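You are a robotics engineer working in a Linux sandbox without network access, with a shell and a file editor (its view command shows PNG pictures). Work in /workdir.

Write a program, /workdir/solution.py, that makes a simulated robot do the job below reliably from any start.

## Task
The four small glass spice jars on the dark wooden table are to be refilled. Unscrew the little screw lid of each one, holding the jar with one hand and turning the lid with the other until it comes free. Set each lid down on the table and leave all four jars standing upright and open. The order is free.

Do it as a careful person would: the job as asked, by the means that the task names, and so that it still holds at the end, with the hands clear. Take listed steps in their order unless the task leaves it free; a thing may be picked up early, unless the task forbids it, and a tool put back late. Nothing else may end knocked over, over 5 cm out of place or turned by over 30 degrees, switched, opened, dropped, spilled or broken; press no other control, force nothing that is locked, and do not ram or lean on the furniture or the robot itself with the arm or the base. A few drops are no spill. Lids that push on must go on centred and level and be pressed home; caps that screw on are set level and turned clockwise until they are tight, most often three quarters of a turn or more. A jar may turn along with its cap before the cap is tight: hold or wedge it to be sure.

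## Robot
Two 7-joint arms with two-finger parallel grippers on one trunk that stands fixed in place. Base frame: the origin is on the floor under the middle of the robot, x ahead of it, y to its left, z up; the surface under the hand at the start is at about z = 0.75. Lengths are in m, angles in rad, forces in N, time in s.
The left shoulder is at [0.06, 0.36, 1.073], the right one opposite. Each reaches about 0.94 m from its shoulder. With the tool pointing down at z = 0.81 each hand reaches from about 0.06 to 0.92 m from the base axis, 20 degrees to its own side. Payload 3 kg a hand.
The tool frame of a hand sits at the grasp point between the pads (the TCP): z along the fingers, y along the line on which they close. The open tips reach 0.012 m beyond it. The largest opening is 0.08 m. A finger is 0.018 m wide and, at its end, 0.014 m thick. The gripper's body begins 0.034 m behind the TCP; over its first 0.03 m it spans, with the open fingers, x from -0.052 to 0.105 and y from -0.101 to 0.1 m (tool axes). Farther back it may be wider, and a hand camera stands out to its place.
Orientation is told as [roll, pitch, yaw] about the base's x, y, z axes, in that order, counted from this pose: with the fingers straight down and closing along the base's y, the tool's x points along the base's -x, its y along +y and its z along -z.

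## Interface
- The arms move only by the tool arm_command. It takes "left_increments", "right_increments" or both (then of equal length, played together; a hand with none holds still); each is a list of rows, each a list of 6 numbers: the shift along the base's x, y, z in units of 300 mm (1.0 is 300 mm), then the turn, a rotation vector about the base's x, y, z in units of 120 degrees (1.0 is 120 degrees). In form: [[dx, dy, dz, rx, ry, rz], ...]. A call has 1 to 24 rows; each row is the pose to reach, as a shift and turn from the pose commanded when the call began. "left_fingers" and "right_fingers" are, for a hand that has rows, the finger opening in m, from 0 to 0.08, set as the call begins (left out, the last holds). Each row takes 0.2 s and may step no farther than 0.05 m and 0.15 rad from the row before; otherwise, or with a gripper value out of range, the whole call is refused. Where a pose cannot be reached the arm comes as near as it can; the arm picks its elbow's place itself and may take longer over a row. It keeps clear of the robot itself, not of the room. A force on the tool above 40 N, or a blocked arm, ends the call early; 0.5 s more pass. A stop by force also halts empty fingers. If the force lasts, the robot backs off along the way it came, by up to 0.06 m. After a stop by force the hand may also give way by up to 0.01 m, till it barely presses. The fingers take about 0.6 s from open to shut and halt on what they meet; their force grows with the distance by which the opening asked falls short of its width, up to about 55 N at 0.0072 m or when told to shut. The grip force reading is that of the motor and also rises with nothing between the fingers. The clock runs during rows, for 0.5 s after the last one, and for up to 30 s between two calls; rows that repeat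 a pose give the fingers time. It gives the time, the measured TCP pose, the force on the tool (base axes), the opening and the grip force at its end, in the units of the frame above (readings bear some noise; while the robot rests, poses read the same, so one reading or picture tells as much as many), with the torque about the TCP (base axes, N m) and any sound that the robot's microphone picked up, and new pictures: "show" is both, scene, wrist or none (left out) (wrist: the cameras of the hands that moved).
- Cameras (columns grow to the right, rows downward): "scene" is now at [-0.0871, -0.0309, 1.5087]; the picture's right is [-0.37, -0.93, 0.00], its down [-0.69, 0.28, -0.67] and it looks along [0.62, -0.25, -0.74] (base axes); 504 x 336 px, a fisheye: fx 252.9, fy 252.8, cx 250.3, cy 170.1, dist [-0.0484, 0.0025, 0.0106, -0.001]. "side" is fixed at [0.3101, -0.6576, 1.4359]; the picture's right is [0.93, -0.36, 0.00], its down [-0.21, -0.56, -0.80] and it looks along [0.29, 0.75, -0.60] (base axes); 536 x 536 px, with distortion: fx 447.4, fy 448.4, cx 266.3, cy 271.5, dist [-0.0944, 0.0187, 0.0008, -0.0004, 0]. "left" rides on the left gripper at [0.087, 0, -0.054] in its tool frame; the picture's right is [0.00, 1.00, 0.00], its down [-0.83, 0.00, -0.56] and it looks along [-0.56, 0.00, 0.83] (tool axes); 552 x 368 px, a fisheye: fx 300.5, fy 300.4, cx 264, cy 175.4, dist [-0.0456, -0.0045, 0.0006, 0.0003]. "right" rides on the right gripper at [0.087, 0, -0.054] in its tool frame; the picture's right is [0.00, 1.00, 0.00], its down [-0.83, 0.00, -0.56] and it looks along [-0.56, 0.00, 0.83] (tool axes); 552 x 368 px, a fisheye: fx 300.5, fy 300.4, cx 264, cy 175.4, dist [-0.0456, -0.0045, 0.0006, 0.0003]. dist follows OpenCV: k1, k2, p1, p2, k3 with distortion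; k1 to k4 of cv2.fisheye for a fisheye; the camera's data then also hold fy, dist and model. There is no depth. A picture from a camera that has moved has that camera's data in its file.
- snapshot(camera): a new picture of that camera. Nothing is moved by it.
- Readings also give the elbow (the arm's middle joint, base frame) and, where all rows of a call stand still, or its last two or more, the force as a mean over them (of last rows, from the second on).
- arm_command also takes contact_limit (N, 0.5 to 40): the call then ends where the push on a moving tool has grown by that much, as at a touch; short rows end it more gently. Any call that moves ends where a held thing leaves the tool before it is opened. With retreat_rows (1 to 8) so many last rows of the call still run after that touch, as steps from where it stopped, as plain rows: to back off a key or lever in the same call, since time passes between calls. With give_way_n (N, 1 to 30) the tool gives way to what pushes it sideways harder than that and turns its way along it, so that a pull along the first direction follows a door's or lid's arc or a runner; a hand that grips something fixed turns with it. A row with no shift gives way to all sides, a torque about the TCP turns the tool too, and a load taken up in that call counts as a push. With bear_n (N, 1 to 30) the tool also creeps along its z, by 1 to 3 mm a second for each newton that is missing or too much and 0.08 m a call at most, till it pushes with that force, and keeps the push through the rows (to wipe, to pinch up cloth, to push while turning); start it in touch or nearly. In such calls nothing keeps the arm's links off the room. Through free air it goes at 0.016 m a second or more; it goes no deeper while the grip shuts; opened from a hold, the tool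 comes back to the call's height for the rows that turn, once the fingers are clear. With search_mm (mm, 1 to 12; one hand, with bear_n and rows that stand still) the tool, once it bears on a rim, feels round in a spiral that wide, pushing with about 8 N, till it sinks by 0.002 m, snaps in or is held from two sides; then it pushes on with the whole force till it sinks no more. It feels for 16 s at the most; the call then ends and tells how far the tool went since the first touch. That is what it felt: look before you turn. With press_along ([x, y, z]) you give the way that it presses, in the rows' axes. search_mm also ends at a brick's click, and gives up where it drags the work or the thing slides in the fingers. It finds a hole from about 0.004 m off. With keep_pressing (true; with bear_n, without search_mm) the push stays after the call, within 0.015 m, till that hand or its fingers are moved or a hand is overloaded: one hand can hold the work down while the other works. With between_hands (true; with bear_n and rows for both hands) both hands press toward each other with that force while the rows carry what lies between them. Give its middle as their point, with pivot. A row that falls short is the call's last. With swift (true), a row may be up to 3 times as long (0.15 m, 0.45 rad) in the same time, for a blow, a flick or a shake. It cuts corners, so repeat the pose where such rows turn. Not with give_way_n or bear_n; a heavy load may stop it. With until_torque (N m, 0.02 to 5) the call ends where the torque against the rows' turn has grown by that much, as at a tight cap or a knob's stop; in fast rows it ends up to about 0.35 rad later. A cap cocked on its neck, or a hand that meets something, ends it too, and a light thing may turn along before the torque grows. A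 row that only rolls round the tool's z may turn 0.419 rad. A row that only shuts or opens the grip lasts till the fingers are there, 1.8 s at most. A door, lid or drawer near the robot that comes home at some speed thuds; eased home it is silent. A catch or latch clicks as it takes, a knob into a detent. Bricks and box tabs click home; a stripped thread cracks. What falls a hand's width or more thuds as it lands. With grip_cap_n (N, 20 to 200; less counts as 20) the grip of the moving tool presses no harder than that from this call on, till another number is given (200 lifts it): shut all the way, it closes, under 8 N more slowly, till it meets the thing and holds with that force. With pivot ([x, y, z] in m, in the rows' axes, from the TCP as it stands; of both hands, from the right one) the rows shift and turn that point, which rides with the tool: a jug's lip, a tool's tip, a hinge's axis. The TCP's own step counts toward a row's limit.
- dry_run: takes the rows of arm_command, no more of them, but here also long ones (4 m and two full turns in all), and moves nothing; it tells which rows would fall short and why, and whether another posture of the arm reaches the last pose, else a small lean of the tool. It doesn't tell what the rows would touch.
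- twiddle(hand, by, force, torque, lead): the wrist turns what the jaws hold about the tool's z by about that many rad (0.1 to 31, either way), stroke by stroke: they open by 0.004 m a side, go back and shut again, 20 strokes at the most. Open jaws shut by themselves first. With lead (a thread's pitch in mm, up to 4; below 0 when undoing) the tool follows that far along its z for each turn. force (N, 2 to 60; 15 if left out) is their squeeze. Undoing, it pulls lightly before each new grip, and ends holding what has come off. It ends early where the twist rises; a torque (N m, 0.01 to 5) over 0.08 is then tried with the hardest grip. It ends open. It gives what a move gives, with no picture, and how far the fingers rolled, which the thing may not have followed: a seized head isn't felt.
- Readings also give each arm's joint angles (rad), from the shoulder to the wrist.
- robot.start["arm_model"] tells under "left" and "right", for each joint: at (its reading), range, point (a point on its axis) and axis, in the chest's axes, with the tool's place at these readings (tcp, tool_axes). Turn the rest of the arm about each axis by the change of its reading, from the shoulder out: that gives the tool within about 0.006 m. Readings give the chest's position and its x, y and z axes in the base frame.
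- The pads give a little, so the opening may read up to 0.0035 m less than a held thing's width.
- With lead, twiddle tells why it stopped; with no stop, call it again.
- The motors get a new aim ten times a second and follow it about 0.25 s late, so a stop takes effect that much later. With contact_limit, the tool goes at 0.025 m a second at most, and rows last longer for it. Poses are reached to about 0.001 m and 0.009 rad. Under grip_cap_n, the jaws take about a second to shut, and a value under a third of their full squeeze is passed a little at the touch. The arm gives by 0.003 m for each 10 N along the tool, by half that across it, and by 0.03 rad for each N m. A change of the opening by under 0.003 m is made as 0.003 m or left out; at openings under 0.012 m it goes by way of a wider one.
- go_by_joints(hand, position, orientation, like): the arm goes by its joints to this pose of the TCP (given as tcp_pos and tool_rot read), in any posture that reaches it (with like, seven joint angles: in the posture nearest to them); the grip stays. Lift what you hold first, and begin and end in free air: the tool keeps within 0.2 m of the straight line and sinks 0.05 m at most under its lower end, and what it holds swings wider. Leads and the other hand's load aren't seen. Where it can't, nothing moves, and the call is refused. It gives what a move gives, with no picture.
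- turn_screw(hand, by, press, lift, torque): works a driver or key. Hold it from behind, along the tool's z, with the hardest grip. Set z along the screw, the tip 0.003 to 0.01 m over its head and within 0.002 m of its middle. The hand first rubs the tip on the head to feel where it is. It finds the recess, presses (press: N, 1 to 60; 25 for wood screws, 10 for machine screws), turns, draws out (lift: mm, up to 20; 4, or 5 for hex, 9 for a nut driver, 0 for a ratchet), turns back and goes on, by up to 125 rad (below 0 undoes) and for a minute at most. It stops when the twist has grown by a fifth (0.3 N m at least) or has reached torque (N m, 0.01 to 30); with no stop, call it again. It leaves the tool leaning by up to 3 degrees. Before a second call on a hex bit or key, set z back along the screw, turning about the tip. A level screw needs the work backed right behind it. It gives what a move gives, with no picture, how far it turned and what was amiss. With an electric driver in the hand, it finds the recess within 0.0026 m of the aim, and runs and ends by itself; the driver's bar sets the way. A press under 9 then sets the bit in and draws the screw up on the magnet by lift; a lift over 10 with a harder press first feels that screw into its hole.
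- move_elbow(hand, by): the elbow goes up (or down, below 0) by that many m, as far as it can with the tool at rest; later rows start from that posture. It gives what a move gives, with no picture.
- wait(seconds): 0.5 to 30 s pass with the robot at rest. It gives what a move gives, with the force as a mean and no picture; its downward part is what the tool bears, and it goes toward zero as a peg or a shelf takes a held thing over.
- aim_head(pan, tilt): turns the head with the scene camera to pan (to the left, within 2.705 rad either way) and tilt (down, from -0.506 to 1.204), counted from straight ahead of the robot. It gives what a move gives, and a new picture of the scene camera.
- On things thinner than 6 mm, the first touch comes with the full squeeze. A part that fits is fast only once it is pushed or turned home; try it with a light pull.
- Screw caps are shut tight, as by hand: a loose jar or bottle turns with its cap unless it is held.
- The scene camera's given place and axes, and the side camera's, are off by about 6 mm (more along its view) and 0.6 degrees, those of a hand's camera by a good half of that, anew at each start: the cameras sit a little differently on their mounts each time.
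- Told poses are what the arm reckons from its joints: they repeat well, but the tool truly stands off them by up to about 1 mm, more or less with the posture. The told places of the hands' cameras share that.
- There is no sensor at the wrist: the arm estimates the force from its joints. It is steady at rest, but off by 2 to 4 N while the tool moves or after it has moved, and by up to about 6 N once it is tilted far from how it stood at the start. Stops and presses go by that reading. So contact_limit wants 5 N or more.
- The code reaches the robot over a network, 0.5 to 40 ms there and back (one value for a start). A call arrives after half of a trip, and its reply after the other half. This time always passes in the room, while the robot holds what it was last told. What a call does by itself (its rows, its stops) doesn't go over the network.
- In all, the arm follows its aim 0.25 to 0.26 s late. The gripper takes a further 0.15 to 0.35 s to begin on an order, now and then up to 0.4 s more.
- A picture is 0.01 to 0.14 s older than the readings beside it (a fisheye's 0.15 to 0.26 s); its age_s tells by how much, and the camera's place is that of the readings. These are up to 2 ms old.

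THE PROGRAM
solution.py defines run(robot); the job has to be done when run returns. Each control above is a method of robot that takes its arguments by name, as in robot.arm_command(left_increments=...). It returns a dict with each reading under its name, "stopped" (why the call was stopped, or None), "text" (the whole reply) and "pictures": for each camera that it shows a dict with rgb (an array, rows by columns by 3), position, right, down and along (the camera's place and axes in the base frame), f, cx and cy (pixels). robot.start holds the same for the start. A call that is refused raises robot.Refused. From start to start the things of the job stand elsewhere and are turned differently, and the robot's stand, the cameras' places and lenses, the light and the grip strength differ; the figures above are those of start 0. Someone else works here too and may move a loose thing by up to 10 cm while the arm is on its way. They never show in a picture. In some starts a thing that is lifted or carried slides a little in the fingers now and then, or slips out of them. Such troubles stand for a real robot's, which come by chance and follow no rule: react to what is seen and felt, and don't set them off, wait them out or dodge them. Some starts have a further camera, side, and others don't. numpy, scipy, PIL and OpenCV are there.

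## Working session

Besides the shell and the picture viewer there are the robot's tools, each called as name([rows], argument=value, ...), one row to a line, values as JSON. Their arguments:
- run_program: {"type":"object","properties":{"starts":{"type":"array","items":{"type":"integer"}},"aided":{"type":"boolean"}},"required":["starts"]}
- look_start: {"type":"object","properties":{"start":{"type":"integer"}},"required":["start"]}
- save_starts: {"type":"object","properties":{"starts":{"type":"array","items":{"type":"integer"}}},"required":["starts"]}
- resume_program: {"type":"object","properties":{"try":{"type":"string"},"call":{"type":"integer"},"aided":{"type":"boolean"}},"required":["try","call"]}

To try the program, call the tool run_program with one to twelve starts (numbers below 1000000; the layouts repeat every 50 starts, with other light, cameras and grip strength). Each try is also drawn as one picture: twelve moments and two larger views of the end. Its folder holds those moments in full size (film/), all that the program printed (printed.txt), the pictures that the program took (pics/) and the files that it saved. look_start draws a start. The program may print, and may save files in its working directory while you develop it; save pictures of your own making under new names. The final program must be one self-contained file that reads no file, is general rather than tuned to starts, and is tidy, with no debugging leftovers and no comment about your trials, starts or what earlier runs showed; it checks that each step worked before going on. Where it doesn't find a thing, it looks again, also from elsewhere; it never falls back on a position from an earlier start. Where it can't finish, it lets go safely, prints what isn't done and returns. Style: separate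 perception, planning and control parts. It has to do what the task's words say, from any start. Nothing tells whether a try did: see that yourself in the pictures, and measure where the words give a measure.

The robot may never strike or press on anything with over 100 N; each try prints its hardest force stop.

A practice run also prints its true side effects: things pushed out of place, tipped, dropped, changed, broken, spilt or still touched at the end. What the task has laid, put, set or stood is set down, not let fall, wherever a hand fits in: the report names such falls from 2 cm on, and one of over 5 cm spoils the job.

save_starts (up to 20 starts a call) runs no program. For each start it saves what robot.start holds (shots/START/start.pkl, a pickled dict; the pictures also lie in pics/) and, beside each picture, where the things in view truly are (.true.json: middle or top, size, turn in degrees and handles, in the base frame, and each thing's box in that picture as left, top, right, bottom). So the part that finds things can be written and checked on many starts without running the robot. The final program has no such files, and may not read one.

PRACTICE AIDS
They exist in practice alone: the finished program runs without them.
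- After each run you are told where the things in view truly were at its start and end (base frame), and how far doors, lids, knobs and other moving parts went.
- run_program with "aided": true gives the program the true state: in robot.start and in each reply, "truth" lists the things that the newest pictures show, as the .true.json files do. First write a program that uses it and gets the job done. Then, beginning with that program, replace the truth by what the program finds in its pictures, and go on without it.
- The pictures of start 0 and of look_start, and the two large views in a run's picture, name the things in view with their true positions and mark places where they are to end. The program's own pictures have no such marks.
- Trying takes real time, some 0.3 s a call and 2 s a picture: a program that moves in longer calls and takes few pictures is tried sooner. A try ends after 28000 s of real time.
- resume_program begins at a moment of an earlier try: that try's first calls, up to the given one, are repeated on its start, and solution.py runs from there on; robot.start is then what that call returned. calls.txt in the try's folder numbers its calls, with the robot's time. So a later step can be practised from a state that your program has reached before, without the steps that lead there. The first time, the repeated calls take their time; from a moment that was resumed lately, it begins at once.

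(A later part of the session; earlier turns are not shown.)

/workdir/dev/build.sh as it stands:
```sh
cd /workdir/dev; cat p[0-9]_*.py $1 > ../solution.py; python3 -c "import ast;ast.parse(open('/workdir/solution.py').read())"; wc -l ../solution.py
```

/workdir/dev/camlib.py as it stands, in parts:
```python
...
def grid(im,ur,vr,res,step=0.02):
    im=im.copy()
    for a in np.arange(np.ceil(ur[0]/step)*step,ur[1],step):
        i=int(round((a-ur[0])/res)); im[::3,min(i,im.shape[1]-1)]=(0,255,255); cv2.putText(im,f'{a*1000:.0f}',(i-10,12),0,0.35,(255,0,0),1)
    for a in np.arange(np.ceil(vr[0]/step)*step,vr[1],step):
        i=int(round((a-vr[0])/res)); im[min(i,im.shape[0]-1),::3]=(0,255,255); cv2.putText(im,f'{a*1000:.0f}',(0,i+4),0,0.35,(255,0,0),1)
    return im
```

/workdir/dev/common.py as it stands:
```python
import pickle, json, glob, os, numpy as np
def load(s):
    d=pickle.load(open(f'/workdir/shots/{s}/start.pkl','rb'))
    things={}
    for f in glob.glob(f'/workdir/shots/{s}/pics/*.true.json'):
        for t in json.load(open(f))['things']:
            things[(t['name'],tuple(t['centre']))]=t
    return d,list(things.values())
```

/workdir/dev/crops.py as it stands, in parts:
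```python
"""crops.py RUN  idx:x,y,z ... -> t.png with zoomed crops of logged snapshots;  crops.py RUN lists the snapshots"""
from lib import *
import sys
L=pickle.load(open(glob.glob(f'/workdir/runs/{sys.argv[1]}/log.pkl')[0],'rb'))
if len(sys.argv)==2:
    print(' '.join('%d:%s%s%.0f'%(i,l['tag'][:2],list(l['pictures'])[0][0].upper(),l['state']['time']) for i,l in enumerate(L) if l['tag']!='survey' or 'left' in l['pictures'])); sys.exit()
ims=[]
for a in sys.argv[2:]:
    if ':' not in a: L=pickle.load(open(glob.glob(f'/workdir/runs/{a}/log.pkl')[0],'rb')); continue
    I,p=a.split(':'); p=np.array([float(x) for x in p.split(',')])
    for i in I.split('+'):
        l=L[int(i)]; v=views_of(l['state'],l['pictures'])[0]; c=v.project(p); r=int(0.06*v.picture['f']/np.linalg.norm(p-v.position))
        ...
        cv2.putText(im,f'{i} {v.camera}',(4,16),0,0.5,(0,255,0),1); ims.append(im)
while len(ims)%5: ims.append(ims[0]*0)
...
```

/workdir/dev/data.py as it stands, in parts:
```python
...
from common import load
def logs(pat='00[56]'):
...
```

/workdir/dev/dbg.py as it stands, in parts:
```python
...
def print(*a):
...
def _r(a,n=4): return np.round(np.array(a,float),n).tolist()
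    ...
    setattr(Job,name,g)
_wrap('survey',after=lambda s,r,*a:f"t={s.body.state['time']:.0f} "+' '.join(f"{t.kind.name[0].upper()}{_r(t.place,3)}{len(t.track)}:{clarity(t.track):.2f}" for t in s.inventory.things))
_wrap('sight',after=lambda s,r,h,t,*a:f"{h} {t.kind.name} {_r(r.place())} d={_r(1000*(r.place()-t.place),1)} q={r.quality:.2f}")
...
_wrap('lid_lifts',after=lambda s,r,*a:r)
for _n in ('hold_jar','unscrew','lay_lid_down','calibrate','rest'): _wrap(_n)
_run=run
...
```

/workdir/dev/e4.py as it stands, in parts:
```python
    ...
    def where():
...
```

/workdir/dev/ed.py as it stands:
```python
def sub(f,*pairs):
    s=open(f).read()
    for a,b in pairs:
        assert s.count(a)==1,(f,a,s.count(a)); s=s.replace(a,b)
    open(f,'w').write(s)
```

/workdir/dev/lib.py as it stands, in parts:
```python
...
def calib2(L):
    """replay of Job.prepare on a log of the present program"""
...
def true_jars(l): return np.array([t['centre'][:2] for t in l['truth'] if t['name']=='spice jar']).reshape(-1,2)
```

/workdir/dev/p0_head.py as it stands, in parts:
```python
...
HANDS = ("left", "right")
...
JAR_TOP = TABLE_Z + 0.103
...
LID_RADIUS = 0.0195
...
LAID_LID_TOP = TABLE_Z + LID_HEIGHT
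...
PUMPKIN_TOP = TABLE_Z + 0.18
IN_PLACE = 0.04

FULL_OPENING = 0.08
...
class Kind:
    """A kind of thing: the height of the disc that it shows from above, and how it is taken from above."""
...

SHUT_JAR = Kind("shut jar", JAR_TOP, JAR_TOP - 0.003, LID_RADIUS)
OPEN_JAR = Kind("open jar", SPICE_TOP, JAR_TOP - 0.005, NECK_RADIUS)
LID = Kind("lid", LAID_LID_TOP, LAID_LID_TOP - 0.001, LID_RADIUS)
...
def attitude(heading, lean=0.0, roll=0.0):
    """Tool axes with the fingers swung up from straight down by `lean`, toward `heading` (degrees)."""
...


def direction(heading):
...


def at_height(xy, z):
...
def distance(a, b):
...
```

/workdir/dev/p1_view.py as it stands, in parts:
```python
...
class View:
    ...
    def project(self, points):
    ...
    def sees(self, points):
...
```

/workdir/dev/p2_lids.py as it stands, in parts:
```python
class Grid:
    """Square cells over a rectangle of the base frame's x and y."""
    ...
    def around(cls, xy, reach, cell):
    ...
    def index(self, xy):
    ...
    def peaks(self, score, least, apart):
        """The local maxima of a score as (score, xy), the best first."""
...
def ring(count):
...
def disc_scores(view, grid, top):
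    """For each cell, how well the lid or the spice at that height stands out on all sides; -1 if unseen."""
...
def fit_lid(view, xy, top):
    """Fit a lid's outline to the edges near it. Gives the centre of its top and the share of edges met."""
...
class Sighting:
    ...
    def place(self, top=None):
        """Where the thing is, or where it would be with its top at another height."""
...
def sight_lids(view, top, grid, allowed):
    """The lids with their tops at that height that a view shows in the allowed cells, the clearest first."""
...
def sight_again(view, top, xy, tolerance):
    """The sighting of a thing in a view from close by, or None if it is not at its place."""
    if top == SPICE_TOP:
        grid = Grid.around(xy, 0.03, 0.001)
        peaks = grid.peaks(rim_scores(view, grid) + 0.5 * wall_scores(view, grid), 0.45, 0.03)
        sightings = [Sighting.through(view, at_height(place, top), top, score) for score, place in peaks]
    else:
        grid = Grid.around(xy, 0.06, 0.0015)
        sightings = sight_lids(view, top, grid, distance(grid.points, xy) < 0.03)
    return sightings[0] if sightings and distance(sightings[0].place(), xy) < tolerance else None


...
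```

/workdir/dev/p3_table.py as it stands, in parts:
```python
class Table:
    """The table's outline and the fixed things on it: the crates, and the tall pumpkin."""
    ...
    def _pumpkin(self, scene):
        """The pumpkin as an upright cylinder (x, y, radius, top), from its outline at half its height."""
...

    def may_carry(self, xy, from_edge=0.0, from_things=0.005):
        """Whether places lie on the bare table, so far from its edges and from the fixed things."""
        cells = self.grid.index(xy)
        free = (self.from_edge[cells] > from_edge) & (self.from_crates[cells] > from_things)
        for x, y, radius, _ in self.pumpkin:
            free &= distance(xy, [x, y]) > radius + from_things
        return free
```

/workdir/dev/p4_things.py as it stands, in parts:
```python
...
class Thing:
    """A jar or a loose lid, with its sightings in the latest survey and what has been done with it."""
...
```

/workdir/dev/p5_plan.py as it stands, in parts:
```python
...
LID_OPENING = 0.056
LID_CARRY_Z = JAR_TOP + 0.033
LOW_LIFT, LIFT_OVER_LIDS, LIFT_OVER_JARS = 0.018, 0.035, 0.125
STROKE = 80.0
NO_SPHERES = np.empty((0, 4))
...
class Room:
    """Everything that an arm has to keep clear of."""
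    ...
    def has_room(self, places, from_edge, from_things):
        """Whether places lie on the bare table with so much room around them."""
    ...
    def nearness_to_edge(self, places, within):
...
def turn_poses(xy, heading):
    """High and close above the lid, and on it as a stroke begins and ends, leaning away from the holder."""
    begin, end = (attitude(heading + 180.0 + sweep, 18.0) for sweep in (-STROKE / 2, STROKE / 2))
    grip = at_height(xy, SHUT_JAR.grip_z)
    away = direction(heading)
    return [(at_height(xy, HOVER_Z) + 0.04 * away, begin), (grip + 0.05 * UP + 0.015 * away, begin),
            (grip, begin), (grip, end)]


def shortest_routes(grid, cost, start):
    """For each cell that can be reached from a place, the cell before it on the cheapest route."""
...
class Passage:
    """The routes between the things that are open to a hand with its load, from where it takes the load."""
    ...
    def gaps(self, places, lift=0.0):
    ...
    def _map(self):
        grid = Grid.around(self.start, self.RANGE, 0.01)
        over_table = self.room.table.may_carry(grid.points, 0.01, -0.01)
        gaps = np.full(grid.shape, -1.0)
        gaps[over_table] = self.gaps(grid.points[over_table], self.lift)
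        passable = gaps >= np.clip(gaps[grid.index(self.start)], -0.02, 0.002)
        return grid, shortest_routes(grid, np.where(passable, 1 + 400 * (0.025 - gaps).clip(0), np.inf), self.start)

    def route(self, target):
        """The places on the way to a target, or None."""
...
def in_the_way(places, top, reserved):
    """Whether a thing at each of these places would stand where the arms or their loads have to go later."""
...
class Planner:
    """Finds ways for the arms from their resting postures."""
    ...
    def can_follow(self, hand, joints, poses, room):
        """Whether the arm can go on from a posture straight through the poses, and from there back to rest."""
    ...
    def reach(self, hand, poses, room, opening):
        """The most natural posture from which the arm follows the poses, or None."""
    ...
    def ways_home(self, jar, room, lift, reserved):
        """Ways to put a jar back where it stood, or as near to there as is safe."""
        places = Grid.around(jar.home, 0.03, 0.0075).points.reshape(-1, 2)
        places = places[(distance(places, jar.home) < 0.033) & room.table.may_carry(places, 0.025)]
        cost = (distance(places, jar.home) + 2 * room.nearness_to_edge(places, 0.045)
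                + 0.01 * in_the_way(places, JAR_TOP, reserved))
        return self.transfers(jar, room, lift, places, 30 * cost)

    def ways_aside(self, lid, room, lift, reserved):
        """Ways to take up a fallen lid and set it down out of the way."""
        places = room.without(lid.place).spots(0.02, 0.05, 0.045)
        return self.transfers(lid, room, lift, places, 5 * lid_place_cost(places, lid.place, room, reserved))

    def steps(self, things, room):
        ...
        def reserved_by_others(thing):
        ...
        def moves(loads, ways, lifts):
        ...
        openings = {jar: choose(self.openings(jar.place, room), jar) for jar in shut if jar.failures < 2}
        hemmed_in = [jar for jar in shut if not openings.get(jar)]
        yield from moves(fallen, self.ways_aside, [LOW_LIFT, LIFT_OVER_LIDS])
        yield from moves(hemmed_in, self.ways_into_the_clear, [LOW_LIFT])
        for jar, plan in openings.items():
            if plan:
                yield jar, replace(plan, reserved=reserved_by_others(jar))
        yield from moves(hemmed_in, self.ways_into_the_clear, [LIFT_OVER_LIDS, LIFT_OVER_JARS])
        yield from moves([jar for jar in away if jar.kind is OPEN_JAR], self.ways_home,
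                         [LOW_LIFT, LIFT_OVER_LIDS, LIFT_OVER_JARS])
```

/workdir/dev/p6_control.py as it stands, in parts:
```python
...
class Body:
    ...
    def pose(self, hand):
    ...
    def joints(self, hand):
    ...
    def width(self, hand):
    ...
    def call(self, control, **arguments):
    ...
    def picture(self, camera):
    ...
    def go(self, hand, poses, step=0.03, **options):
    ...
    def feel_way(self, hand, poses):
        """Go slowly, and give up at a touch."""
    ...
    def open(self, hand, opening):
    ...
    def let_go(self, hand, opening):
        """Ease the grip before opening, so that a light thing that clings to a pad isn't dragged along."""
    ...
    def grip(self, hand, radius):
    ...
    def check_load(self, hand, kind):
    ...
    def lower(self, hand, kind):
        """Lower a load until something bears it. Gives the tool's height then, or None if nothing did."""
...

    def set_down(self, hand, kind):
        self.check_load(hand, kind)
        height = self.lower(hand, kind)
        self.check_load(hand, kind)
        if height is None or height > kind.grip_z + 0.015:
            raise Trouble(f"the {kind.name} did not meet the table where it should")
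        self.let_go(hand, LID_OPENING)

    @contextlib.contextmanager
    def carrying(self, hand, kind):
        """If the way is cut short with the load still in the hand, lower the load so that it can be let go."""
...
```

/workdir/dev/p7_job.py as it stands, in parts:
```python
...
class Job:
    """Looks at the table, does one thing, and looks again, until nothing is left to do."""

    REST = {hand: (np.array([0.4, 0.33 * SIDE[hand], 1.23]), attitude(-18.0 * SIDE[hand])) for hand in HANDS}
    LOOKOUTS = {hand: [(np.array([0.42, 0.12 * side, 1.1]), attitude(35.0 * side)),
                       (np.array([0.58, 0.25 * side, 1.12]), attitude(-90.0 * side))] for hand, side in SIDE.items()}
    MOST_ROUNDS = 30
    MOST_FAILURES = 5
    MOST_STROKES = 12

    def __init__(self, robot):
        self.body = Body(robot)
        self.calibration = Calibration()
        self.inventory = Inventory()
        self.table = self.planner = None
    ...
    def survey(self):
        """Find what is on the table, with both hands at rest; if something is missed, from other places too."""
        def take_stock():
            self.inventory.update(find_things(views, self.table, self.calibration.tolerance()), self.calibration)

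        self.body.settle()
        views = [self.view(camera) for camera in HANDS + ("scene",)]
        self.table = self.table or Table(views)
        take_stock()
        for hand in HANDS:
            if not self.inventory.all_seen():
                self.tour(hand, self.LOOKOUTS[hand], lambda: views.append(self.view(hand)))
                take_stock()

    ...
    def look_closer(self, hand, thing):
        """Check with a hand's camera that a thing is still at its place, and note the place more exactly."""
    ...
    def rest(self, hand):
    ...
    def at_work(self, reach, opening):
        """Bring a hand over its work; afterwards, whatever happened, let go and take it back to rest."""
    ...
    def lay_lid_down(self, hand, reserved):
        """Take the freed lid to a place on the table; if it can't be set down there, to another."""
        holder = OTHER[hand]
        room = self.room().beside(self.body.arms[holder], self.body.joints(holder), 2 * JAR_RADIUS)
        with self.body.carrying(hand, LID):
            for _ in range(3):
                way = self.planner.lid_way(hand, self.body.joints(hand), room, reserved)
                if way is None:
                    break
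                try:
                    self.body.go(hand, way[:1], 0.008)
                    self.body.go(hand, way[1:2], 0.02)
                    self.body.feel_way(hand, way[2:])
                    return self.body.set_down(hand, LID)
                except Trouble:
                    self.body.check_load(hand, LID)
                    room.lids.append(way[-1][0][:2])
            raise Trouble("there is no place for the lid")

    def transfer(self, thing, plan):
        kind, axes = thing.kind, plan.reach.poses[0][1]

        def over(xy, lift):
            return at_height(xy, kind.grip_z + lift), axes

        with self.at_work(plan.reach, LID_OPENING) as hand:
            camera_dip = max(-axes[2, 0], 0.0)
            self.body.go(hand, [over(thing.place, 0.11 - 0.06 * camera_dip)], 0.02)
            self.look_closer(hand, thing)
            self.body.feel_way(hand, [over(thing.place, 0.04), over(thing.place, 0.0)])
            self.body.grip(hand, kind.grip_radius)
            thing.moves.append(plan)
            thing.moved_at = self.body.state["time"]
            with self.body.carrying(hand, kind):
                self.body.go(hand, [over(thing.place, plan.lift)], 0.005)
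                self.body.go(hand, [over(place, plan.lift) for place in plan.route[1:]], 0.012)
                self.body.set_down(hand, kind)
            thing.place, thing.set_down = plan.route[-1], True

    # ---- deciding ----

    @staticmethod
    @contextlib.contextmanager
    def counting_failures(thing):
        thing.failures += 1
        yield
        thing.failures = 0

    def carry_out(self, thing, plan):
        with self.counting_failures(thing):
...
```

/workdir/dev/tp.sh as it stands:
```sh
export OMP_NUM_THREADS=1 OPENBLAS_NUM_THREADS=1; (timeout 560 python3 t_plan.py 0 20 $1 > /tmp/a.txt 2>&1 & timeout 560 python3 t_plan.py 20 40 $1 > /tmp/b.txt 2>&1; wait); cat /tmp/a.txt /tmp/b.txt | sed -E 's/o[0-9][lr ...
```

View /workdir/runs/014_start117/film.png

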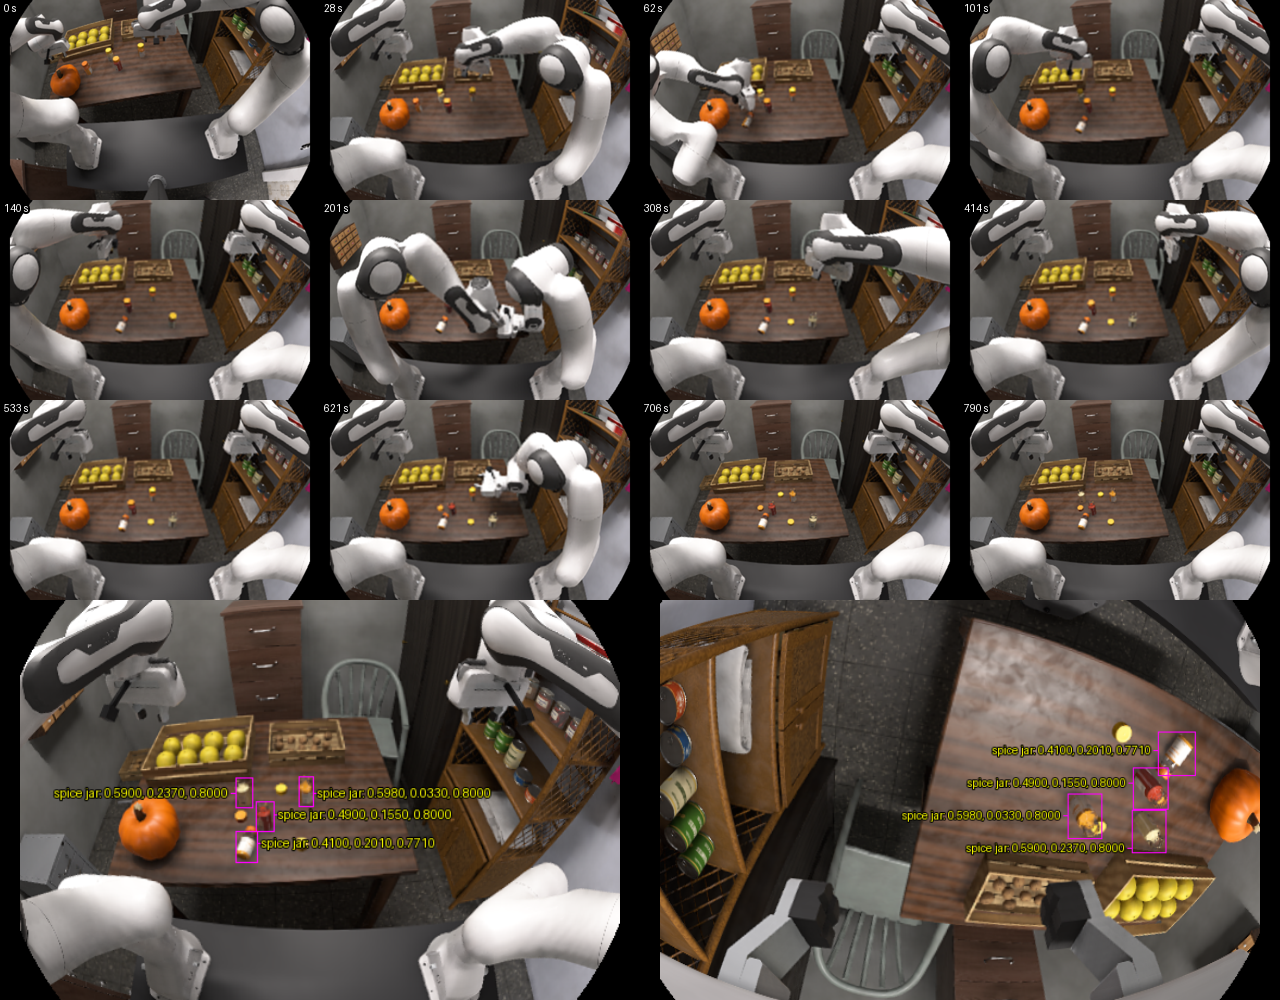

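```bash
cd /workdir/dev && cat > slips.py <<'EOF'
import re,glob,sys
for f in sorted(glob.glob(f'/workdir/runs/{sys.argv[1]}_*/trace.txt')):
    out=[]; kind=None
    for l in open(f):
        if l.startswith('TRANSFER'):
            kind='S' if 'shut jar' in l else 'O' if 'open jar' in l else 'L'; z0={'S':float(sys.argv[2]),'O':float(sys.argv[3]),'L':0.767}[kind]
            if '-1.0]' not in l: kind+='/'
        if l.startswith('OPEN_JAR'): kind='l'; z0=0.7645
        m=re.match(r'\s+t=([\d.]+) (transfer|lay_lid_down) arm . p=\[.*?, .*?, (.*?)\]',l)
        if m and 'left the tool' in l: out.append(kind+'OUT')
        elif m and 'force on the tool' in l: out.append('%s%+.0f'%(kind,1000*(float(m[3])-z0)))
    print(f.split('start')[1][:-10],' '.join(out))
EOF
python3 slips.py '01[24]' 0.85 0.848
```

```text
100 S+0 l-0 l+0 l-0 l-0 O+0
101 S-0 l-0 l-0 l-0 l+0 O-0
114 S-0 S+0 S+0 l+0 l+3 l-0 l+0 O+0 OOUT O-0 O-0
122 S/+0 S+0 l-0 l+7 l-0 l-0 O-0 O/+0
102 l-0 l-0 l-0 l-0
108 S+0 S+0 l+0 l+0 l+0 l+0 O-0 O+0
109 S-0 S+0 l-0 l-0 l+0 l-0 OOUT O-0
112 S-0 l+0 l-0 l-0 l+0
115 S-0 S+0 S+1 l+0 l+1 l+1 l+1 O+1 OOUT
117 S/OUT S-0 l-1 S+0 l+87 l-1 l-1 O+0
118 S+0 SOUT S+0 lOUT L+0 l+1 l+0 l+0 O-0 O+0
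123 S-0 l-0 l+0 l+0 l-0 O-0
134 S-1 S-0 SOUT S+0 l+0 l+0 l-0 l+1 O-0 O+1 O+0
137 l+0 l+0 l+0 l+0
```

```bash
cd /workdir/dev && cat > /tmp/t.py <<'EOF'
import sys; sys.path.insert(0,'/workdir/dev')
from lib import *
s,L=[x for x in logs('014') if x[0]==102][0] if 0 else (102,pickle.load(open('/workdir/runs/014_start102/log.pkl','rb')))
K,T,vw,i0=calib2(L); ims=[]
for l in L[i0:]:
    if l['tag']!='sight': continue
    v=vw(l); p=l['state'][v.camera+'_tcp_pos']; w=l['state'][v.camera+'_gripper_width']
    if p[2]>0.82 or w<0.06: continue
    for j in true_jars(l):
        q=at_height(j,0.825); d=np.linalg.norm(q-v.position)
        if d>0.24 or not v.sees(q)[0]: continue
        c=v.project(q); r=int(0.036*v.picture['f']/d)
        im=cv2.getRectSubPix(v.rgb.astype(np.uint8),(2*r,2*r),(float(c[0]),float(c[1]))); im=cv2.resize(im,(380,380),interpolation=cv2.INTER_CUBIC)[...,::-1].copy()
        u=(j-v.position[:2]); a=np.arctan2(u[1],u[0]); g=np.arccos(-0.0215/np.linalg.norm(u))
        for z,col in ((0.81,(255,0,0)),(0.82,(0,255,0)),(0.825,(0,255,255)),(0.83,(0,0,255))):
            for b in (a+g,a-g,a+np.pi):
                x=v.project(at_height(j+0.0215*np.array([np.cos(b),np.sin(b)]),z)); cv2.circle(im,tuple(np.rint((x-c)*190/r+189.5).astype(int)),2,col,-1)
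        ims.append(im)
cv2.imwrite('/workdir/dev/t.png',np.hstack(ims[-3:]))
EOF
python3 /tmp/t.py
```

```text
(no output)
```

View /workdir/dev/t.png

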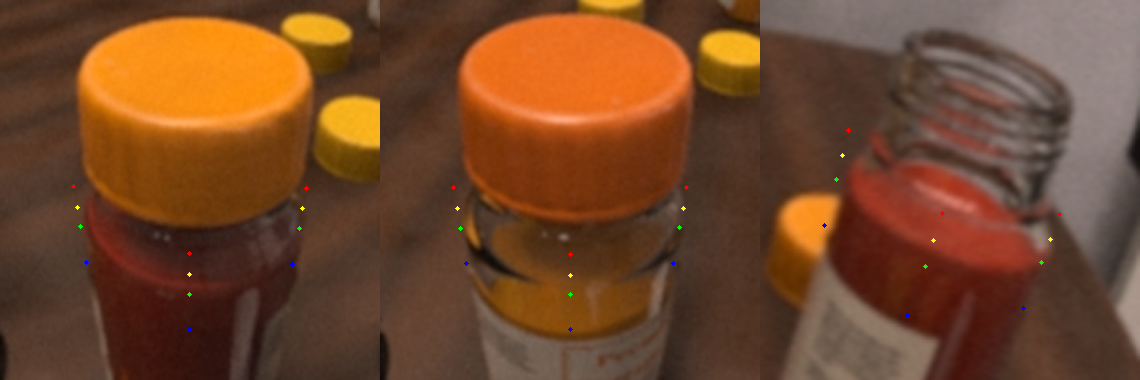

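```bash
cd /workdir/dev && cat > e7.py <<'EOF'

SCHEMES=[('B',0.85,LID_RADIUS,0.007)]
def _w(self):
    b=self.body; rng=np.random.default_rng(1)
    for h in HANDS: b.go(h,[self.REST[h]],0.04); b.open(h,0.06)
    b.call("aim_head",pan=0.0,tilt=0.85); self.planner=P=Planner(b.arms,{h:b.joints(h) for h in HANDS}); self.survey()
    def truth():
        b.call('wait',seconds=1.5); T=[]
        for c in ('scene','left'):
            for t in b.call('snapshot',camera=c)['truth']:
                if t['name']=='spice jar' and all(distance(t['centre'],u['centre'])>0.02 for u in T): T.append(t)
            if len(T)==4: break
        return [np.array(t['centre'][:2]) for t in T if t['tilt']<5],[np.array(t['centre'][:2]) for t in T if t['tilt']>=5]
    up,down=truth(); hand=None; out=[]
    for n in range(36):
        name,z,rad,lift=SCHEMES[n%len(SCHEMES)]; lean=(0,20,-20,35)[(n//len(SCHEMES))%4]; ok=False
        if z<0.84 and lean: z+=0.005
        kind=Kind('jar',JAR_TOP,z,rad)
        for k in range(1500):
            if not up: break
            if k==300 and hand: self.rest(hand); hand=None
            if hand is None: i=rng.integers(len(up))
            h=hand or ('left' if up[i][1]>0 else 'right'); A=attitude(rng.uniform(-50,50),lean); d=direction(rng.uniform(0,360)); t=up[i]+0.15*d[:2]
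            room=Room(self.table,[u for j,u in enumerate(up) if j!=i]+[x+o for x in down for o in 0.04*ring(6)],[],NO_SPHERES)
            if not(0.42<t[0]<0.7 and abs(t[1])<0.3 and room.has_room(t[None],0.12,0.08)[0]): continue
            if Passage(Thing(kind,up[i]),A,lift,room).gaps(np.linspace(up[i],t,12)).min()<0.004: continue
            if P.can_follow(h,b.joints(h),[(at_height(up[i],0.93),A),(at_height(up[i],0.89),A),(at_height(t,0.89),A),(at_height(t,1.0),A)],room): ok=True; break
        if not ok: continue
        hand=h; tag='%s%d'%(name,lean)
        try:
            b.go(h,[(at_height(up[i],0.93),A)]); b.go(h,[(at_height(up[i],z),A)],0.015); b.grip(h,rad)
            b.go(h,[(at_height(up[i],z+lift),A)],0.005); b.go(h,[(at_height(t,z+lift),A)],0.012)
            w=b.width(h); zz=b.lower(h,kind); b.let_go(h,0.06); b.go(h,[(at_height(t,0.93),A)],0.02); up[i]=t
            if zz and abs(zz-z)<0.002 and abs(w-2*rad)<0.003: out.append('.'); continue
            tag+='+%.0f w%.0f'%(1000*((zz or 0)-z),1000*w)
        except Trouble as e:
            tag+='OUT' if 'left the tool' in str(e) else ' '+str(e)[:60]
            b.let_go(h,0.06)
        p=b.aims[h][0]; b.go(h,[(at_height(p,1.0),A)],0.02); self.rest(h); hand=None; n0=len(up); up,down=truth()
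        out.append('[%s x%.1f %s]'%(tag,abs(d@A[:,1]),'TIP' if len(up)<n0 else '%.0fmm'%(1000*distance(up,p).min())))
    print('e7 '+''.join(out))
Job.work=_w
Job.shortfalls=lambda s:['x']
EOF
sh build.sh "dbg.py e7.py"
```

```text
1629 ../solution.py
```

run_program(starts=[109,114,118,134], aided=true)

```text
start 109: the program ran to its end; ended at 565 s after 341 calls; force stops 0; side effects: spice jar was pushed out of place; spice jar was pushed out of place; spice jar was pushed out of place; picture: runs/015_start109/film.png
truly, at the start (base frame, m): spice jar middle [0.579, 0.113, 0.8], turned -135.0 degrees; spice jar middle [0.619, 0.012, 0.8], turned 175.0 degrees; spice jar middle [0.49, 0.108, 0.8], turned 85.0 degrees; spice jar middle [0.716, -0.21, 0.8], turned 64.0 degrees; lid middle [0.716, -0.21, 0.844], turned 64.0 degrees; lid middle [0.579, 0.113, 0.844], turned -135.0 degrees; lid middle [0.49, 0.108, 0.844], turned 85.0 degrees; pumpkin middle [0.511, 0.469, 0.837], turned -86.0 degrees; lid middle [0.619, 0.012, 0.844], turned 175.0 degrees; quince middle [0.872, 0.252, 0.795], turned -169.0 degrees; quince middle [0.864, 0.348, 0.797], turned -152.0 degrees; quince middle [0.858, 0.442, 0.797], turned -50.0 degrees; quince crate middle [0.907, 0.398, 0.8], turned -86.0 degrees; quince middle [0.965, 0.258, 0.797], turned -17.0 degrees; quince middle [0.957, 0.354, 0.799], turned 50.0 degrees; quince middle [0.851, 0.539, 0.797], turned 121.0 degrees
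truly, at the end (base frame, m): spice jar middle [0.617, 0.27, 0.8], turned -135.0 degrees; spice jar middle [0.568, -0.057, 0.8], turned 177.0 degrees; spice jar middle [0.49, 0.108, 0.8], turned 85.0 degrees; spice jar middle [0.521, -0.153, 0.8], turned 64.0 degrees; lid middle [0.568, -0.057, 0.844], turned 177.0 degrees; lid middle [0.521, -0.153, 0.844], turned 64.0 degrees; lid middle [0.49, 0.108, 0.844], turned 85.0 degrees; lid middle [0.617, 0.27, 0.844], turned -135.0 degrees; walnut middle [0.895, -0.004, 0.772], turned -93.0 degrees; walnut middle [0.9, -0.087, 0.771], turned -176.0 degrees; walnut middle [0.916, -0.133, 0.771], turned 33.0 degrees; walnut middle [0.912, 0.039, 0.771], turned -74.0 degrees; walnut middle [0.935, -0.054, 0.771], turned 33.0 degrees; walnut middle [0.937, -0.004, 0.771], turned -166.0 degrees; walnut crate middle [0.958, -0.019, 0.785], turned -86.0 degrees; walnut middle [0.953, 0.086, 0.772], turned 73.0 degrees
e7 ....................[B0+8 w38 x0.2 8mm]...............
Not done: x.

start 114: the program ran to its end; ended at 611 s after 365 calls; force stops 0; side effects: spice jar was pushed out of place; spice jar was pushed out of place; picture: runs/015_start114/film.png
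truly, at the start (base frame, m): spice jar middle [0.614, 0.186, 0.8], turned 15.0 degrees; spice jar middle [0.593, -0.113, 0.8], turned 141.0 degrees; spice jar middle [0.62, 0.106, 0.8], turned 144.0 degrees; spice jar middle [0.57, -0.226, 0.8], turned 120.0 degrees; lid middle [0.57, -0.226, 0.844], turned 120.0 degrees; lid middle [0.614, 0.186, 0.844], turned 15.0 degrees; lid middle [0.62, 0.106, 0.844], turned 144.0 degrees; lid middle [0.593, -0.113, 0.844], turned 141.0 degrees; pumpkin middle [0.511, 0.35, 0.837], turned -91.0 degrees; walnut middle [0.849, -0.239, 0.771], turned 179.0 degrees; walnut middle [0.861, -0.286, 0.771], turned 28.0 degrees; walnut middle [0.851, -0.156, 0.772], turned -98.0 degrees; walnut middle [0.886, -0.21, 0.771], turned 28.0 degrees; walnut middle [0.905, -0.255, 0.771], turned -172.0 degrees; quince middle [0.852, 0.197, 0.797], turned -157.0 degrees; walnut middle [0.893, -0.16, 0.771], turned -171.0 degrees
truly, at the end (base frame, m): spice jar middle [0.614, 0.186, 0.8], turned 15.0 degrees; spice jar middle [0.661, 0.061, 0.8], turned 157.0 degrees; spice jar middle [0.486, -0.17, 0.8], turned 144.0 degrees; spice jar middle [0.587, -0.192, 0.8], turned 121.0 degrees; lid middle [0.661, 0.061, 0.844], turned 157.0 degrees; lid middle [0.614, 0.186, 0.844], turned 15.0 degrees; quince middle [0.852, 0.101, 0.795], turned -174.0 degrees; quince middle [0.852, 0.197, 0.797], turned -157.0 degrees; lid middle [0.587, -0.192, 0.844], turned 121.0 degrees; lid middle [0.486, -0.17, 0.844], turned 144.0 degrees; quince middle [0.944, 0.099, 0.797], turned -22.0 degrees; walnut middle [0.872, -0.115, 0.771], turned -79.0 degrees; quince middle [0.854, 0.291, 0.797], turned -55.0 degrees; walnut middle [0.917, -0.071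, 0.772], turned 67.0 degrees; walnut middle [0.851, -0.156, 0.772], turned -98.0 degrees; quince crate middle [0.899, 0.244, 0.8], turned -91.0 degrees
e7 .[B20+8 w38 x0.5 12mm][B-20+8 w38 x0.7 7mm]..[B20+7 w38 x0.5 7mm]........[B-20+7 w38 x1.0 10mm]...[B-20+8 w38 x0.4 10mm]...[B-20+8 w38 x0.7 10mm]........[B35+7 w38 x0.6 11mm]....
Not done: x.

start 118: the program ran to its end; ended at 626 s after 369 calls; force stops 0; side effects: spice jar was pushed out of place; spice jar was pushed out of place; picture: runs/015_start118/film.png
truly, at the start (base frame, m): spice jar middle [0.567, 0.115, 0.8], turned -165.0 degrees; spice jar middle [0.67, 0.077, 0.8], turned 42.0 degrees; spice jar middle [0.511, 0.261, 0.8], turned -64.0 degrees; spice jar middle [0.768, 0.07, 0.8], turned 95.0 degrees; lid middle [0.511, 0.261, 0.844], turned -64.0 degrees; lid middle [0.567, 0.115, 0.844], turned -165.0 degrees; pumpkin middle [0.52, 0.48, 0.837], turned -88.0 degrees; lid middle [0.67, 0.077, 0.844], turned 42.0 degrees; lid middle [0.768, 0.07, 0.844], turned 95.0 degrees; walnut middle [0.883, -0.093, 0.771], turned -178.0 degrees; walnut middle [0.897, -0.139, 0.771], turned 31.0 degrees; walnut middle [0.882, -0.01, 0.772], turned -96.0 degrees; walnut middle [0.919, -0.062, 0.771], turned 30.0 degrees; quince middle [0.867, 0.343, 0.797], turned -155.0 degrees; walnut middle [0.901, 0.032, 0.771], turned -77.0 degrees; quince middle [0.871, 0.247, 0.795], turned -171.0 degrees
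truly, at the end (base frame, m): spice jar middle [0.603, 0.127, 0.8], turned -160.0 degrees; spice jar middle [0.581, -0.15, 0.8], turned 35.0 degrees; spice jar middle [0.511, 0.261, 0.8], turned -64.0 degrees; spice jar middle [0.696, 0.201, 0.8], turned 95.0 degrees; lid middle [0.511, 0.261, 0.844], turned -64.0 degrees
e7 ...[B35+8 w38 x1.0 6mm]........[B0+8 w38 x1.0 7mm].[B-20+8 w38 x1.0 6mm]....[B35+7 w38 x0.8 3mm][B0+8 w38 x0.3 12mm]......[B35+8 w38 x1.0 3mm].....[B20+7 w38 x0.0 3mm].[B35+8 w38 x1.0 1mm]
Not done: x.

start 134: the program ran to its end; ended at 629 s after 365 calls; force stops 0; side effects: spice jar was pushed out of place; spice jar was pushed out of place; spice jar was pushed out of place; picture: runs/015_start134/film.png
truly, at the start (base frame, m): spice jar middle [0.553, 0.056, 0.8], turned 176.0 degrees; spice jar middle [0.62, 0.165, 0.8], turned -108.0 degrees; spice jar middle [0.687, 0.481, 0.8], turned 62.0 degrees; spice jar middle [0.693, 0.324, 0.8], turned 143.0 degrees; lid middle [0.553, 0.056, 0.844], turned 176.0 degrees; lid middle [0.62, 0.165, 0.844], turned -108.0 degrees; pumpkin middle [0.503, 0.484, 0.837], turned -85.0 degrees; lid middle [0.687, 0.481, 0.844], turned 62.0 degrees; lid middle [0.693, 0.324, 0.844], turned 143.0 degrees; walnut middle [0.889, 0.012, 0.772], turned -93.0 degrees; walnut middle [0.895, -0.07, 0.771], turned -176.0 degrees; walnut middle [0.906, 0.055, 0.771], turned -74.0 degrees; walnut middle [0.931, 0.013, 0.771], turned -166.0 degrees; walnut middle [0.929, -0.038, 0.771], turned 33.0 degrees; walnut middle [0.91, -0.116, 0.771], turned 34.0 degrees; walnut crate middle [0.952, -0.002, 0.785], turned -85.0 degrees
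truly, at the end (base frame, m): spice jar middle [0.536, -0.167, 0.8], turned 177.0 degrees; spice jar middle [0.637, -0.199, 0.8], turned -108.0 degrees; spice jar middle [0.687, 0.481, 0.8], turned 62.0 degrees; spice jar middle [0.679, 0.225, 0.8], turned 145.0 degrees; lid middle [0.679, 0.225, 0.844], turned 145.0 degrees; quince middle [0.865, 0.269, 0.795], turned -168.0 degrees; quince middle [0.856, 0.364, 0.797], turned -152.0 degrees; lid middle [0.687, 0.481, 0.844], turned 62.0 degrees; quince middle [0.958, 0.275, 0.797], turned -17.0 degrees; quince middle [0.849, 0.458, 0.797], turned -50.0 degrees; walnut middle [0.906, 0.055, 0.771], turned -74.0 degrees; quince crate middle [0.899, 0.415, 0.8], turned -85.0 degrees; pumpkin middle [0.503, 0.484, 0.837], turned -85.0 degrees; walnut middle [0.947, 0.103, 0.772], turned 73.0 degrees; quince middle [0.949, 0.371, 0.799], turned 51.0 degrees; walnut middle [0.931, 0.013, 0.771], turned -166.0 degrees
e7 ..[B-20+8 w38 x0.5 12mm][B35+7 w38 x0.8 10mm]...........[B35+8 w38 x1.0 13mm][B0+8 w38 x0.9 9mm][B20+8 w38 x0.3 11mm]...[B20+8 w38 x0.9 10mm]....[B-20+9 w38 x1.0 5mm].........
Not done: x.
```

```bash
cd /workdir/dev && grep -B8 "does not show the shut" ../runs/014_start118/trace.txt | cut -c1-110; python3 crops.py 014_start118 | tr ' ' '\n' | awk -F'[LRS]' '$2>330 && $2<480' | tr '\n' ' '; echo; grep -h "^SIGHT.*shut" ../runs/01[24]_*/trace.txt | sed -E 's/.*d=\[(.*), (.*)\] q=(.*)/\1 \2 \3/' | python3 -c "
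import sys,numpy as np
a=np.loadtxt(sys.stdin); print(len(a),np.percentile(np.hypot(a[:,0],a[:,1]),[50,90,99,100]),np.percentile(a[:,2],[0,1,5,25,50]))"
```

```text
    t=472.8 hold_jar arm r p=[0.5507, 0.0858, 0.8129] F=[-0.3, -0.4, 1.2] Tz=0.14 w=0.0701 oF=[0.3, 0.3, -0.3]
SIGHT right shut jar [0.5688, 0.1169] d=[0.4, 0.5] q=0.48
    t=475.8 hold_jar arm r p=[0.5678, 0.1147, 0.8125] F=[-0.1, 0.2, 0.1] Tz=0.26 w=0.0701 oF=[0.4, 0.5, -0.5] 
    t=477.4 hold_jar arm r p=[0.5678, 0.1147, 0.8127] F=[-0.3, 0.3, 0.3] Tz=0.25 w=0.0414 oF=[0.5, 0.3, -0.4] 
    t=479.9 open_jar arm r p=[0.5678, 0.1147, 0.8127] F=[-0.2, 0.2, 0.3] Tz=0.24 w=0.0475 oF=[0.5, 0.4, -0.4] 
    t=481.0 open_jar arm r p=[0.5678, 0.1147, 0.8127] F=[-0.2, 0.3, 0.3] Tz=0.25 w=0.0694 oF=[0.5, 0.4, -0.5] 
    t=483.6 open_jar arm r p=[0.5677, 0.1149, 1.0005] F=[-0.2, -0.1, 0.6] Tz=0.12 w=0.0694 oF=[0.5, 0.0, -0.3]
    t=487.9 rest go_ r p=[0.3999, -0.3301, 1.2305] F=[0.5, -1.0, -0.3] Tz=-0.01 w=0.0694 oF=[2.0, 0.7, -0.4] o
Looking again, because the right camera does not show the shut jar at x = 0.57, y = 0.12.
42:suL366 45:siR374 46:siR380 47:siR385 48:suL460 51:siR468 52:siR474 53:siR478 
286 [1.29031242 3.32188673 7.39572355 8.00499844] [0.2  0.3  0.38 0.56 0.7 ]
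```

```bash
cd /workdir/dev && cat > /tmp/t.py <<'EOF'
import sys; sys.path.insert(0,'/workdir/dev')
from lib import *
L=pickle.load(open('/workdir/runs/014_start118/log.pkl','rb')); K,T,vw,i0=calib2(L); v=vw(L[53]); xy=np.array([0.5688,0.1169])
g=Grid.around(xy,0.06,0.0015); sc=np.where(distance(g.points,xy)<0.03,disc_scores(v,g,JAR_TOP),-1); print(g.peaks(sc,-0.5,0.009)[:3],fit_lid(v,xy,JAR_TOP))
cv2.imwrite('/workdir/dev/t.png',np.hstack([(x.rgb*(0.5+0.5*x.uncovered[...,None])).astype(np.uint8) for x in (vw(L[52]),v)])[...,::-1])
EOF
python3 /tmp/t.py
```

```text
[(np.float32(0.57812977), array([0.5718, 0.1259])), (np.float32(0.034750454), array([0.5553, 0.1334]))] (array([0.5685964 , 0.1160397 , 0.85225612]), 0.8571428571428571)
```

View /workdir/dev/t.png

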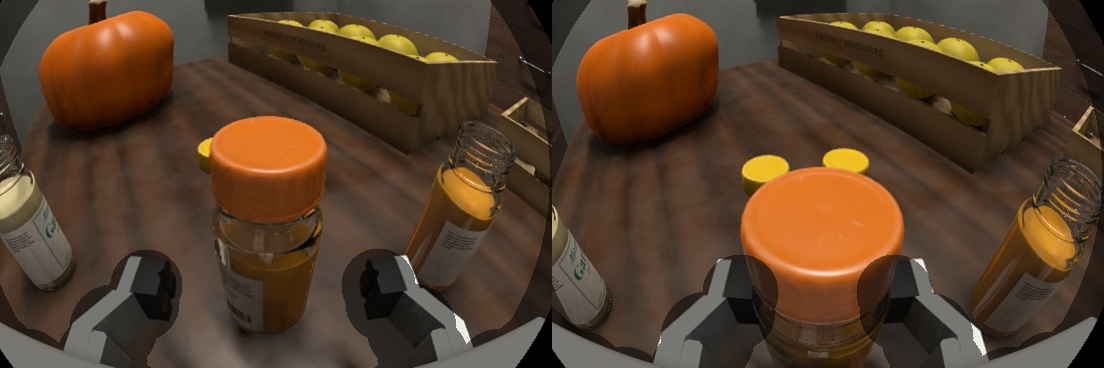

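```bash
cd /workdir/dev && cat > /tmp/e8.py <<'EOF'
import sys; sys.path.insert(0,'/workdir/dev')
from ed import sub
sub('p0_head.py',('IN_PLACE = 0.04\n','IN_PLACE = 0.036\n'))
sub('p2_lids.py',
('''        sightings = sight_lids(view, top, grid, distance(grid.points, xy) < 0.03)
    return sightings[0] if sightings and distance(sightings[0].place(), xy) < tolerance else None
''','''        sightings = [sighting for reach in (0.002, 0.03)
                     for sighting in sight_lids(view, top, grid, distance(grid.points, xy) < reach)]
    best = max(sightings, key=lambda sighting: sighting.quality, default=None)
    return best if best and distance(best.place(), xy) < tolerance else None
'''))
sub('p3_table.py',
('''    def may_carry(''','''    def follow_pumpkin(self, scene):
        """Take up the pumpkin's new place if it has been moved."""
        pumpkin = self._pumpkin(scene)
        if len(pumpkin) and (distance(pumpkin, self.pumpkin) > 0.025).all():
            self.pumpkin = pumpkin

    def may_carry('''))
sub('p5_plan.py',
('= 0.018, 0.035, 0.125','= 0.007, 0.032, 0.125'),
('''        passable = gaps >= np.clip(gaps[grid.index(self.start)], -0.02, 0.002)
        return grid, shortest_routes(grid, np.where(passable, 1 + 400 * (0.025 - gaps).clip(0), np.inf), self.start)
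''','''        passable = gaps >= np.clip(gaps[grid.index(self.start)], -0.02, 0.002)
        cost = 1 + 400 * (0.025 - gaps).clip(0) + 400 * self.room.nearness_to_edge(grid.points, 0.06)
        return grid, shortest_routes(grid, np.where(passable, cost, np.inf), self.start)
'''),
('''        yield from moves([jar for jar in away if jar.kind is OPEN_JAR], self.ways_home,
                         [LOW_LIFT, LIFT_OVER_LIDS, LIFT_OVER_JARS])
''','''        returning = [jar for jar in away if jar.kind is OPEN_JAR]
        yield from moves(returning, self.ways_home, [LOW_LIFT])
        hindering = [thing for thing in things if thing.kind is LID and not thing.moves
                     and in_the_way([thing.place], LAID_LID_TOP, reserved_by_others(thing)).any()]
        yield from moves(hindering, self.ways_aside, [LOW_LIFT])
        yield from moves(returning, self.ways_home, [LIFT_OVER_LIDS, LIFT_OVER_JARS])
'''),
('"""Ways to take up a fallen lid and set it down out of the way."""','"""Ways to take up a loose lid and set it down out of the way."""'),
('''        places = Grid.around(jar.home, 0.03, 0.0075).points.reshape(-1, 2)
        places = places[(distance(places, jar.home) < 0.033)''','''        places = Grid.around(jar.home, 0.028, 0.007).points.reshape(-1, 2)
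        places = places[(distance(places, jar.home) < 0.03)'''))
sub('p6_control.py',
('''    def set_down(self, hand, kind):
        self.check_load(hand, kind)
''','''    def set_down(self, hand, kind):
        """Rest a load on the table. Gives how far it has slid down in the fingers."""
        self.check_load(hand, kind)
'''),
('''        self.let_go(hand, LID_OPENING)

''','''        return height - kind.grip_z

'''))
s=open('p7_job.py').read()
a=s.index('    def transfer('); b=s.index('    # ---- deciding')
s=s[:a]+'''    def transfer(self, thing, plan):
        with self.at_work(plan.reach, LID_OPENING) as hand:
            self.take_from_above(hand, thing, plan.reach.poses[0][1])
            thing.moves.append(plan)
            thing.moved_at = self.body.state["time"]
            try:
                self.carry(hand, thing.kind, plan)
            finally:
                thing.place = self.body.pose(hand)[0][:2]
            thing.set_down = True

    def take_from_above(self, hand, thing, axes):
        camera_dip = max(-axes[2, 0], 0.0)
        self.body.go(hand, [(at_height(thing.place, thing.kind.grip_z + 0.11 - 0.06 * camera_dip), axes)], 0.02)
        self.look_closer(hand, thing)
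        self.body.feel_way(hand, [(at_height(thing.place, thing.kind.grip_z + rise), axes) for rise in (0.04, 0.0)])
        self.body.grip(hand, thing.kind.grip_radius)

    def carry(self, hand, kind, plan):
        """Carry a load along its route, resting it now and then. If it has slid, it stays there to be taken anew."""
        axes, z = plan.reach.poses[0][1], kind.grip_z + plan.lift
        legs = np.array_split(plan.route[1:], 1 + (len(plan.route) - 2) // 6 if plan.lift == LOW_LIFT else 1)
        with self.body.carrying(hand, kind):
            for leg in legs:
                self.body.go(hand, [(at_height(self.body.aims[hand][0], z), axes)], 0.005)
                self.body.go(hand, [(at_height(xy, z), axes) for xy in leg], 0.012)
                if self.body.set_down(hand, kind) > 0.004:
                    return

'''+s[b:]
open('p7_job.py','w').write(s)
sub('p7_job.py',
('''                    return self.body.set_down(hand, LID)
''','''                    self.body.set_down(hand, LID)
                    return
'''),
('''        self.table = self.table or Table(views)
''','''        self.table = self.table or Table(views)
        self.table.follow_pumpkin(views[-1])
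'''),
('MOST_ROUNDS = 30','MOST_ROUNDS = 40'))
sub('dbg.py',('''f"t={s.body.state['time']:.0f} "+''','''f"t={s.body.state['time']:.0f} P{_r(s.table.pumpkin[:,:3],2)} "+'''),
("'calibrate','rest')","'calibrate','rest','carry')"))
EOF
python3 /tmp/e8.py; sed -i 's/(transfer|lay_lid_down)/(transfer|carry|lay_lid_down)/' slips.py; sh tp.sh; sh build.sh dbg.py
```

```text
0 4 M3r 147 | B3r 0 5s 
4 4 M2l 169 | B2l 0 9s 
8 4 M2l 172 | M1l 342 | B1l 7 | B2l 0 7s 
9 4 M0l 127 | M3r 30 | B0r 7 9s 
10 4 M3l 296 | B3l 10 6s 
11 4 M3r 323 | B3r 0 5s 
12 4 M2l 498 | B2l 0 5s 
13 4 M2l 110 | B2l 0 5s 
14 4 M0l 142 | M2l 177 | M1r 123 | B1r 0 | B2r 0 | B0l 0 10s 
15 4 M0l 30 | M3l 136 | M1l 30 | B3l 0 7s 
16 4 M2l 213 | B2l 7 3s 
17 4 M0l 477 | M3l 191 | B3l 0 | B0r 0 11s 
18 4 M3l 353 | M2l 501 | B2r 0 | B3l 0 8s 
19 4 M3r 246 | B3r 22 5s 
22 4 M2l 339 | M3r 392 | B3r 7 | B2l 22 8s 
24 4 M3r 94 | M0l 30 | B3r 0 7s 
25 4 M2l 127 | B2l 14 6s 
26 4 M2l 284 | M3r 369 | B3r 0 | B2r 0 9s 
27 4 M2l 133 | B2l 14 5s 
28 4 M3r 353 | B3r 14 12s 
29 4 M3l 198 | B3l 0 4s 
30 4 M2l 371 | M3r 191 | B3r 0 | B2l 7 8s 
31 4 M0l 398 | B0l 0 12s 
32 4 M2l 97 | B2l 0 9s 
33 4 M3r 235 | B3l 0 6s 
34 4 M2l 272 | M3l 415 | M1r 330 | B1r 0 | B3l 7 | B2l 0 LIFT 0.032 10s 
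36 4 M3r 30 | M2l 85 | M1r 159 | B1l 0 | B2l 0 12s 
38 4 M2l 122 | B2r 0 5s 
39 4 M3r 115 | M2l 132 | B2l 0 | B3r 0 7s 
1611 ../solution.py
```

```bash
cd /workdir/dev && python3 - <<'EOF'
from ed import sub
sub('p0_head.py',('JAR_TOP, JAR_TOP - 0.003, LID_RADIUS','JAR_TOP, JAR_TOP - 0.006, LID_RADIUS'),('SPICE_TOP, JAR_TOP - 0.005, NECK','SPICE_TOP, JAR_TOP - 0.006, NECK'))
sub('p5_plan.py',('grip = at_height(xy, SHUT_JAR.grip_z)','grip = at_height(xy, JAR_TOP - 0.003)'))
EOF
sh tp.sh | grep "LIFT\|\[\|NOWAY\|^34"; sh build.sh dbg.py
```

```text
34 4 M2l 272 | M3l 415 | M1r 330 | B1r 0 | B3l 7 | B2l 0 LIFT 0.032 9s 
1611 ../solution.py
```

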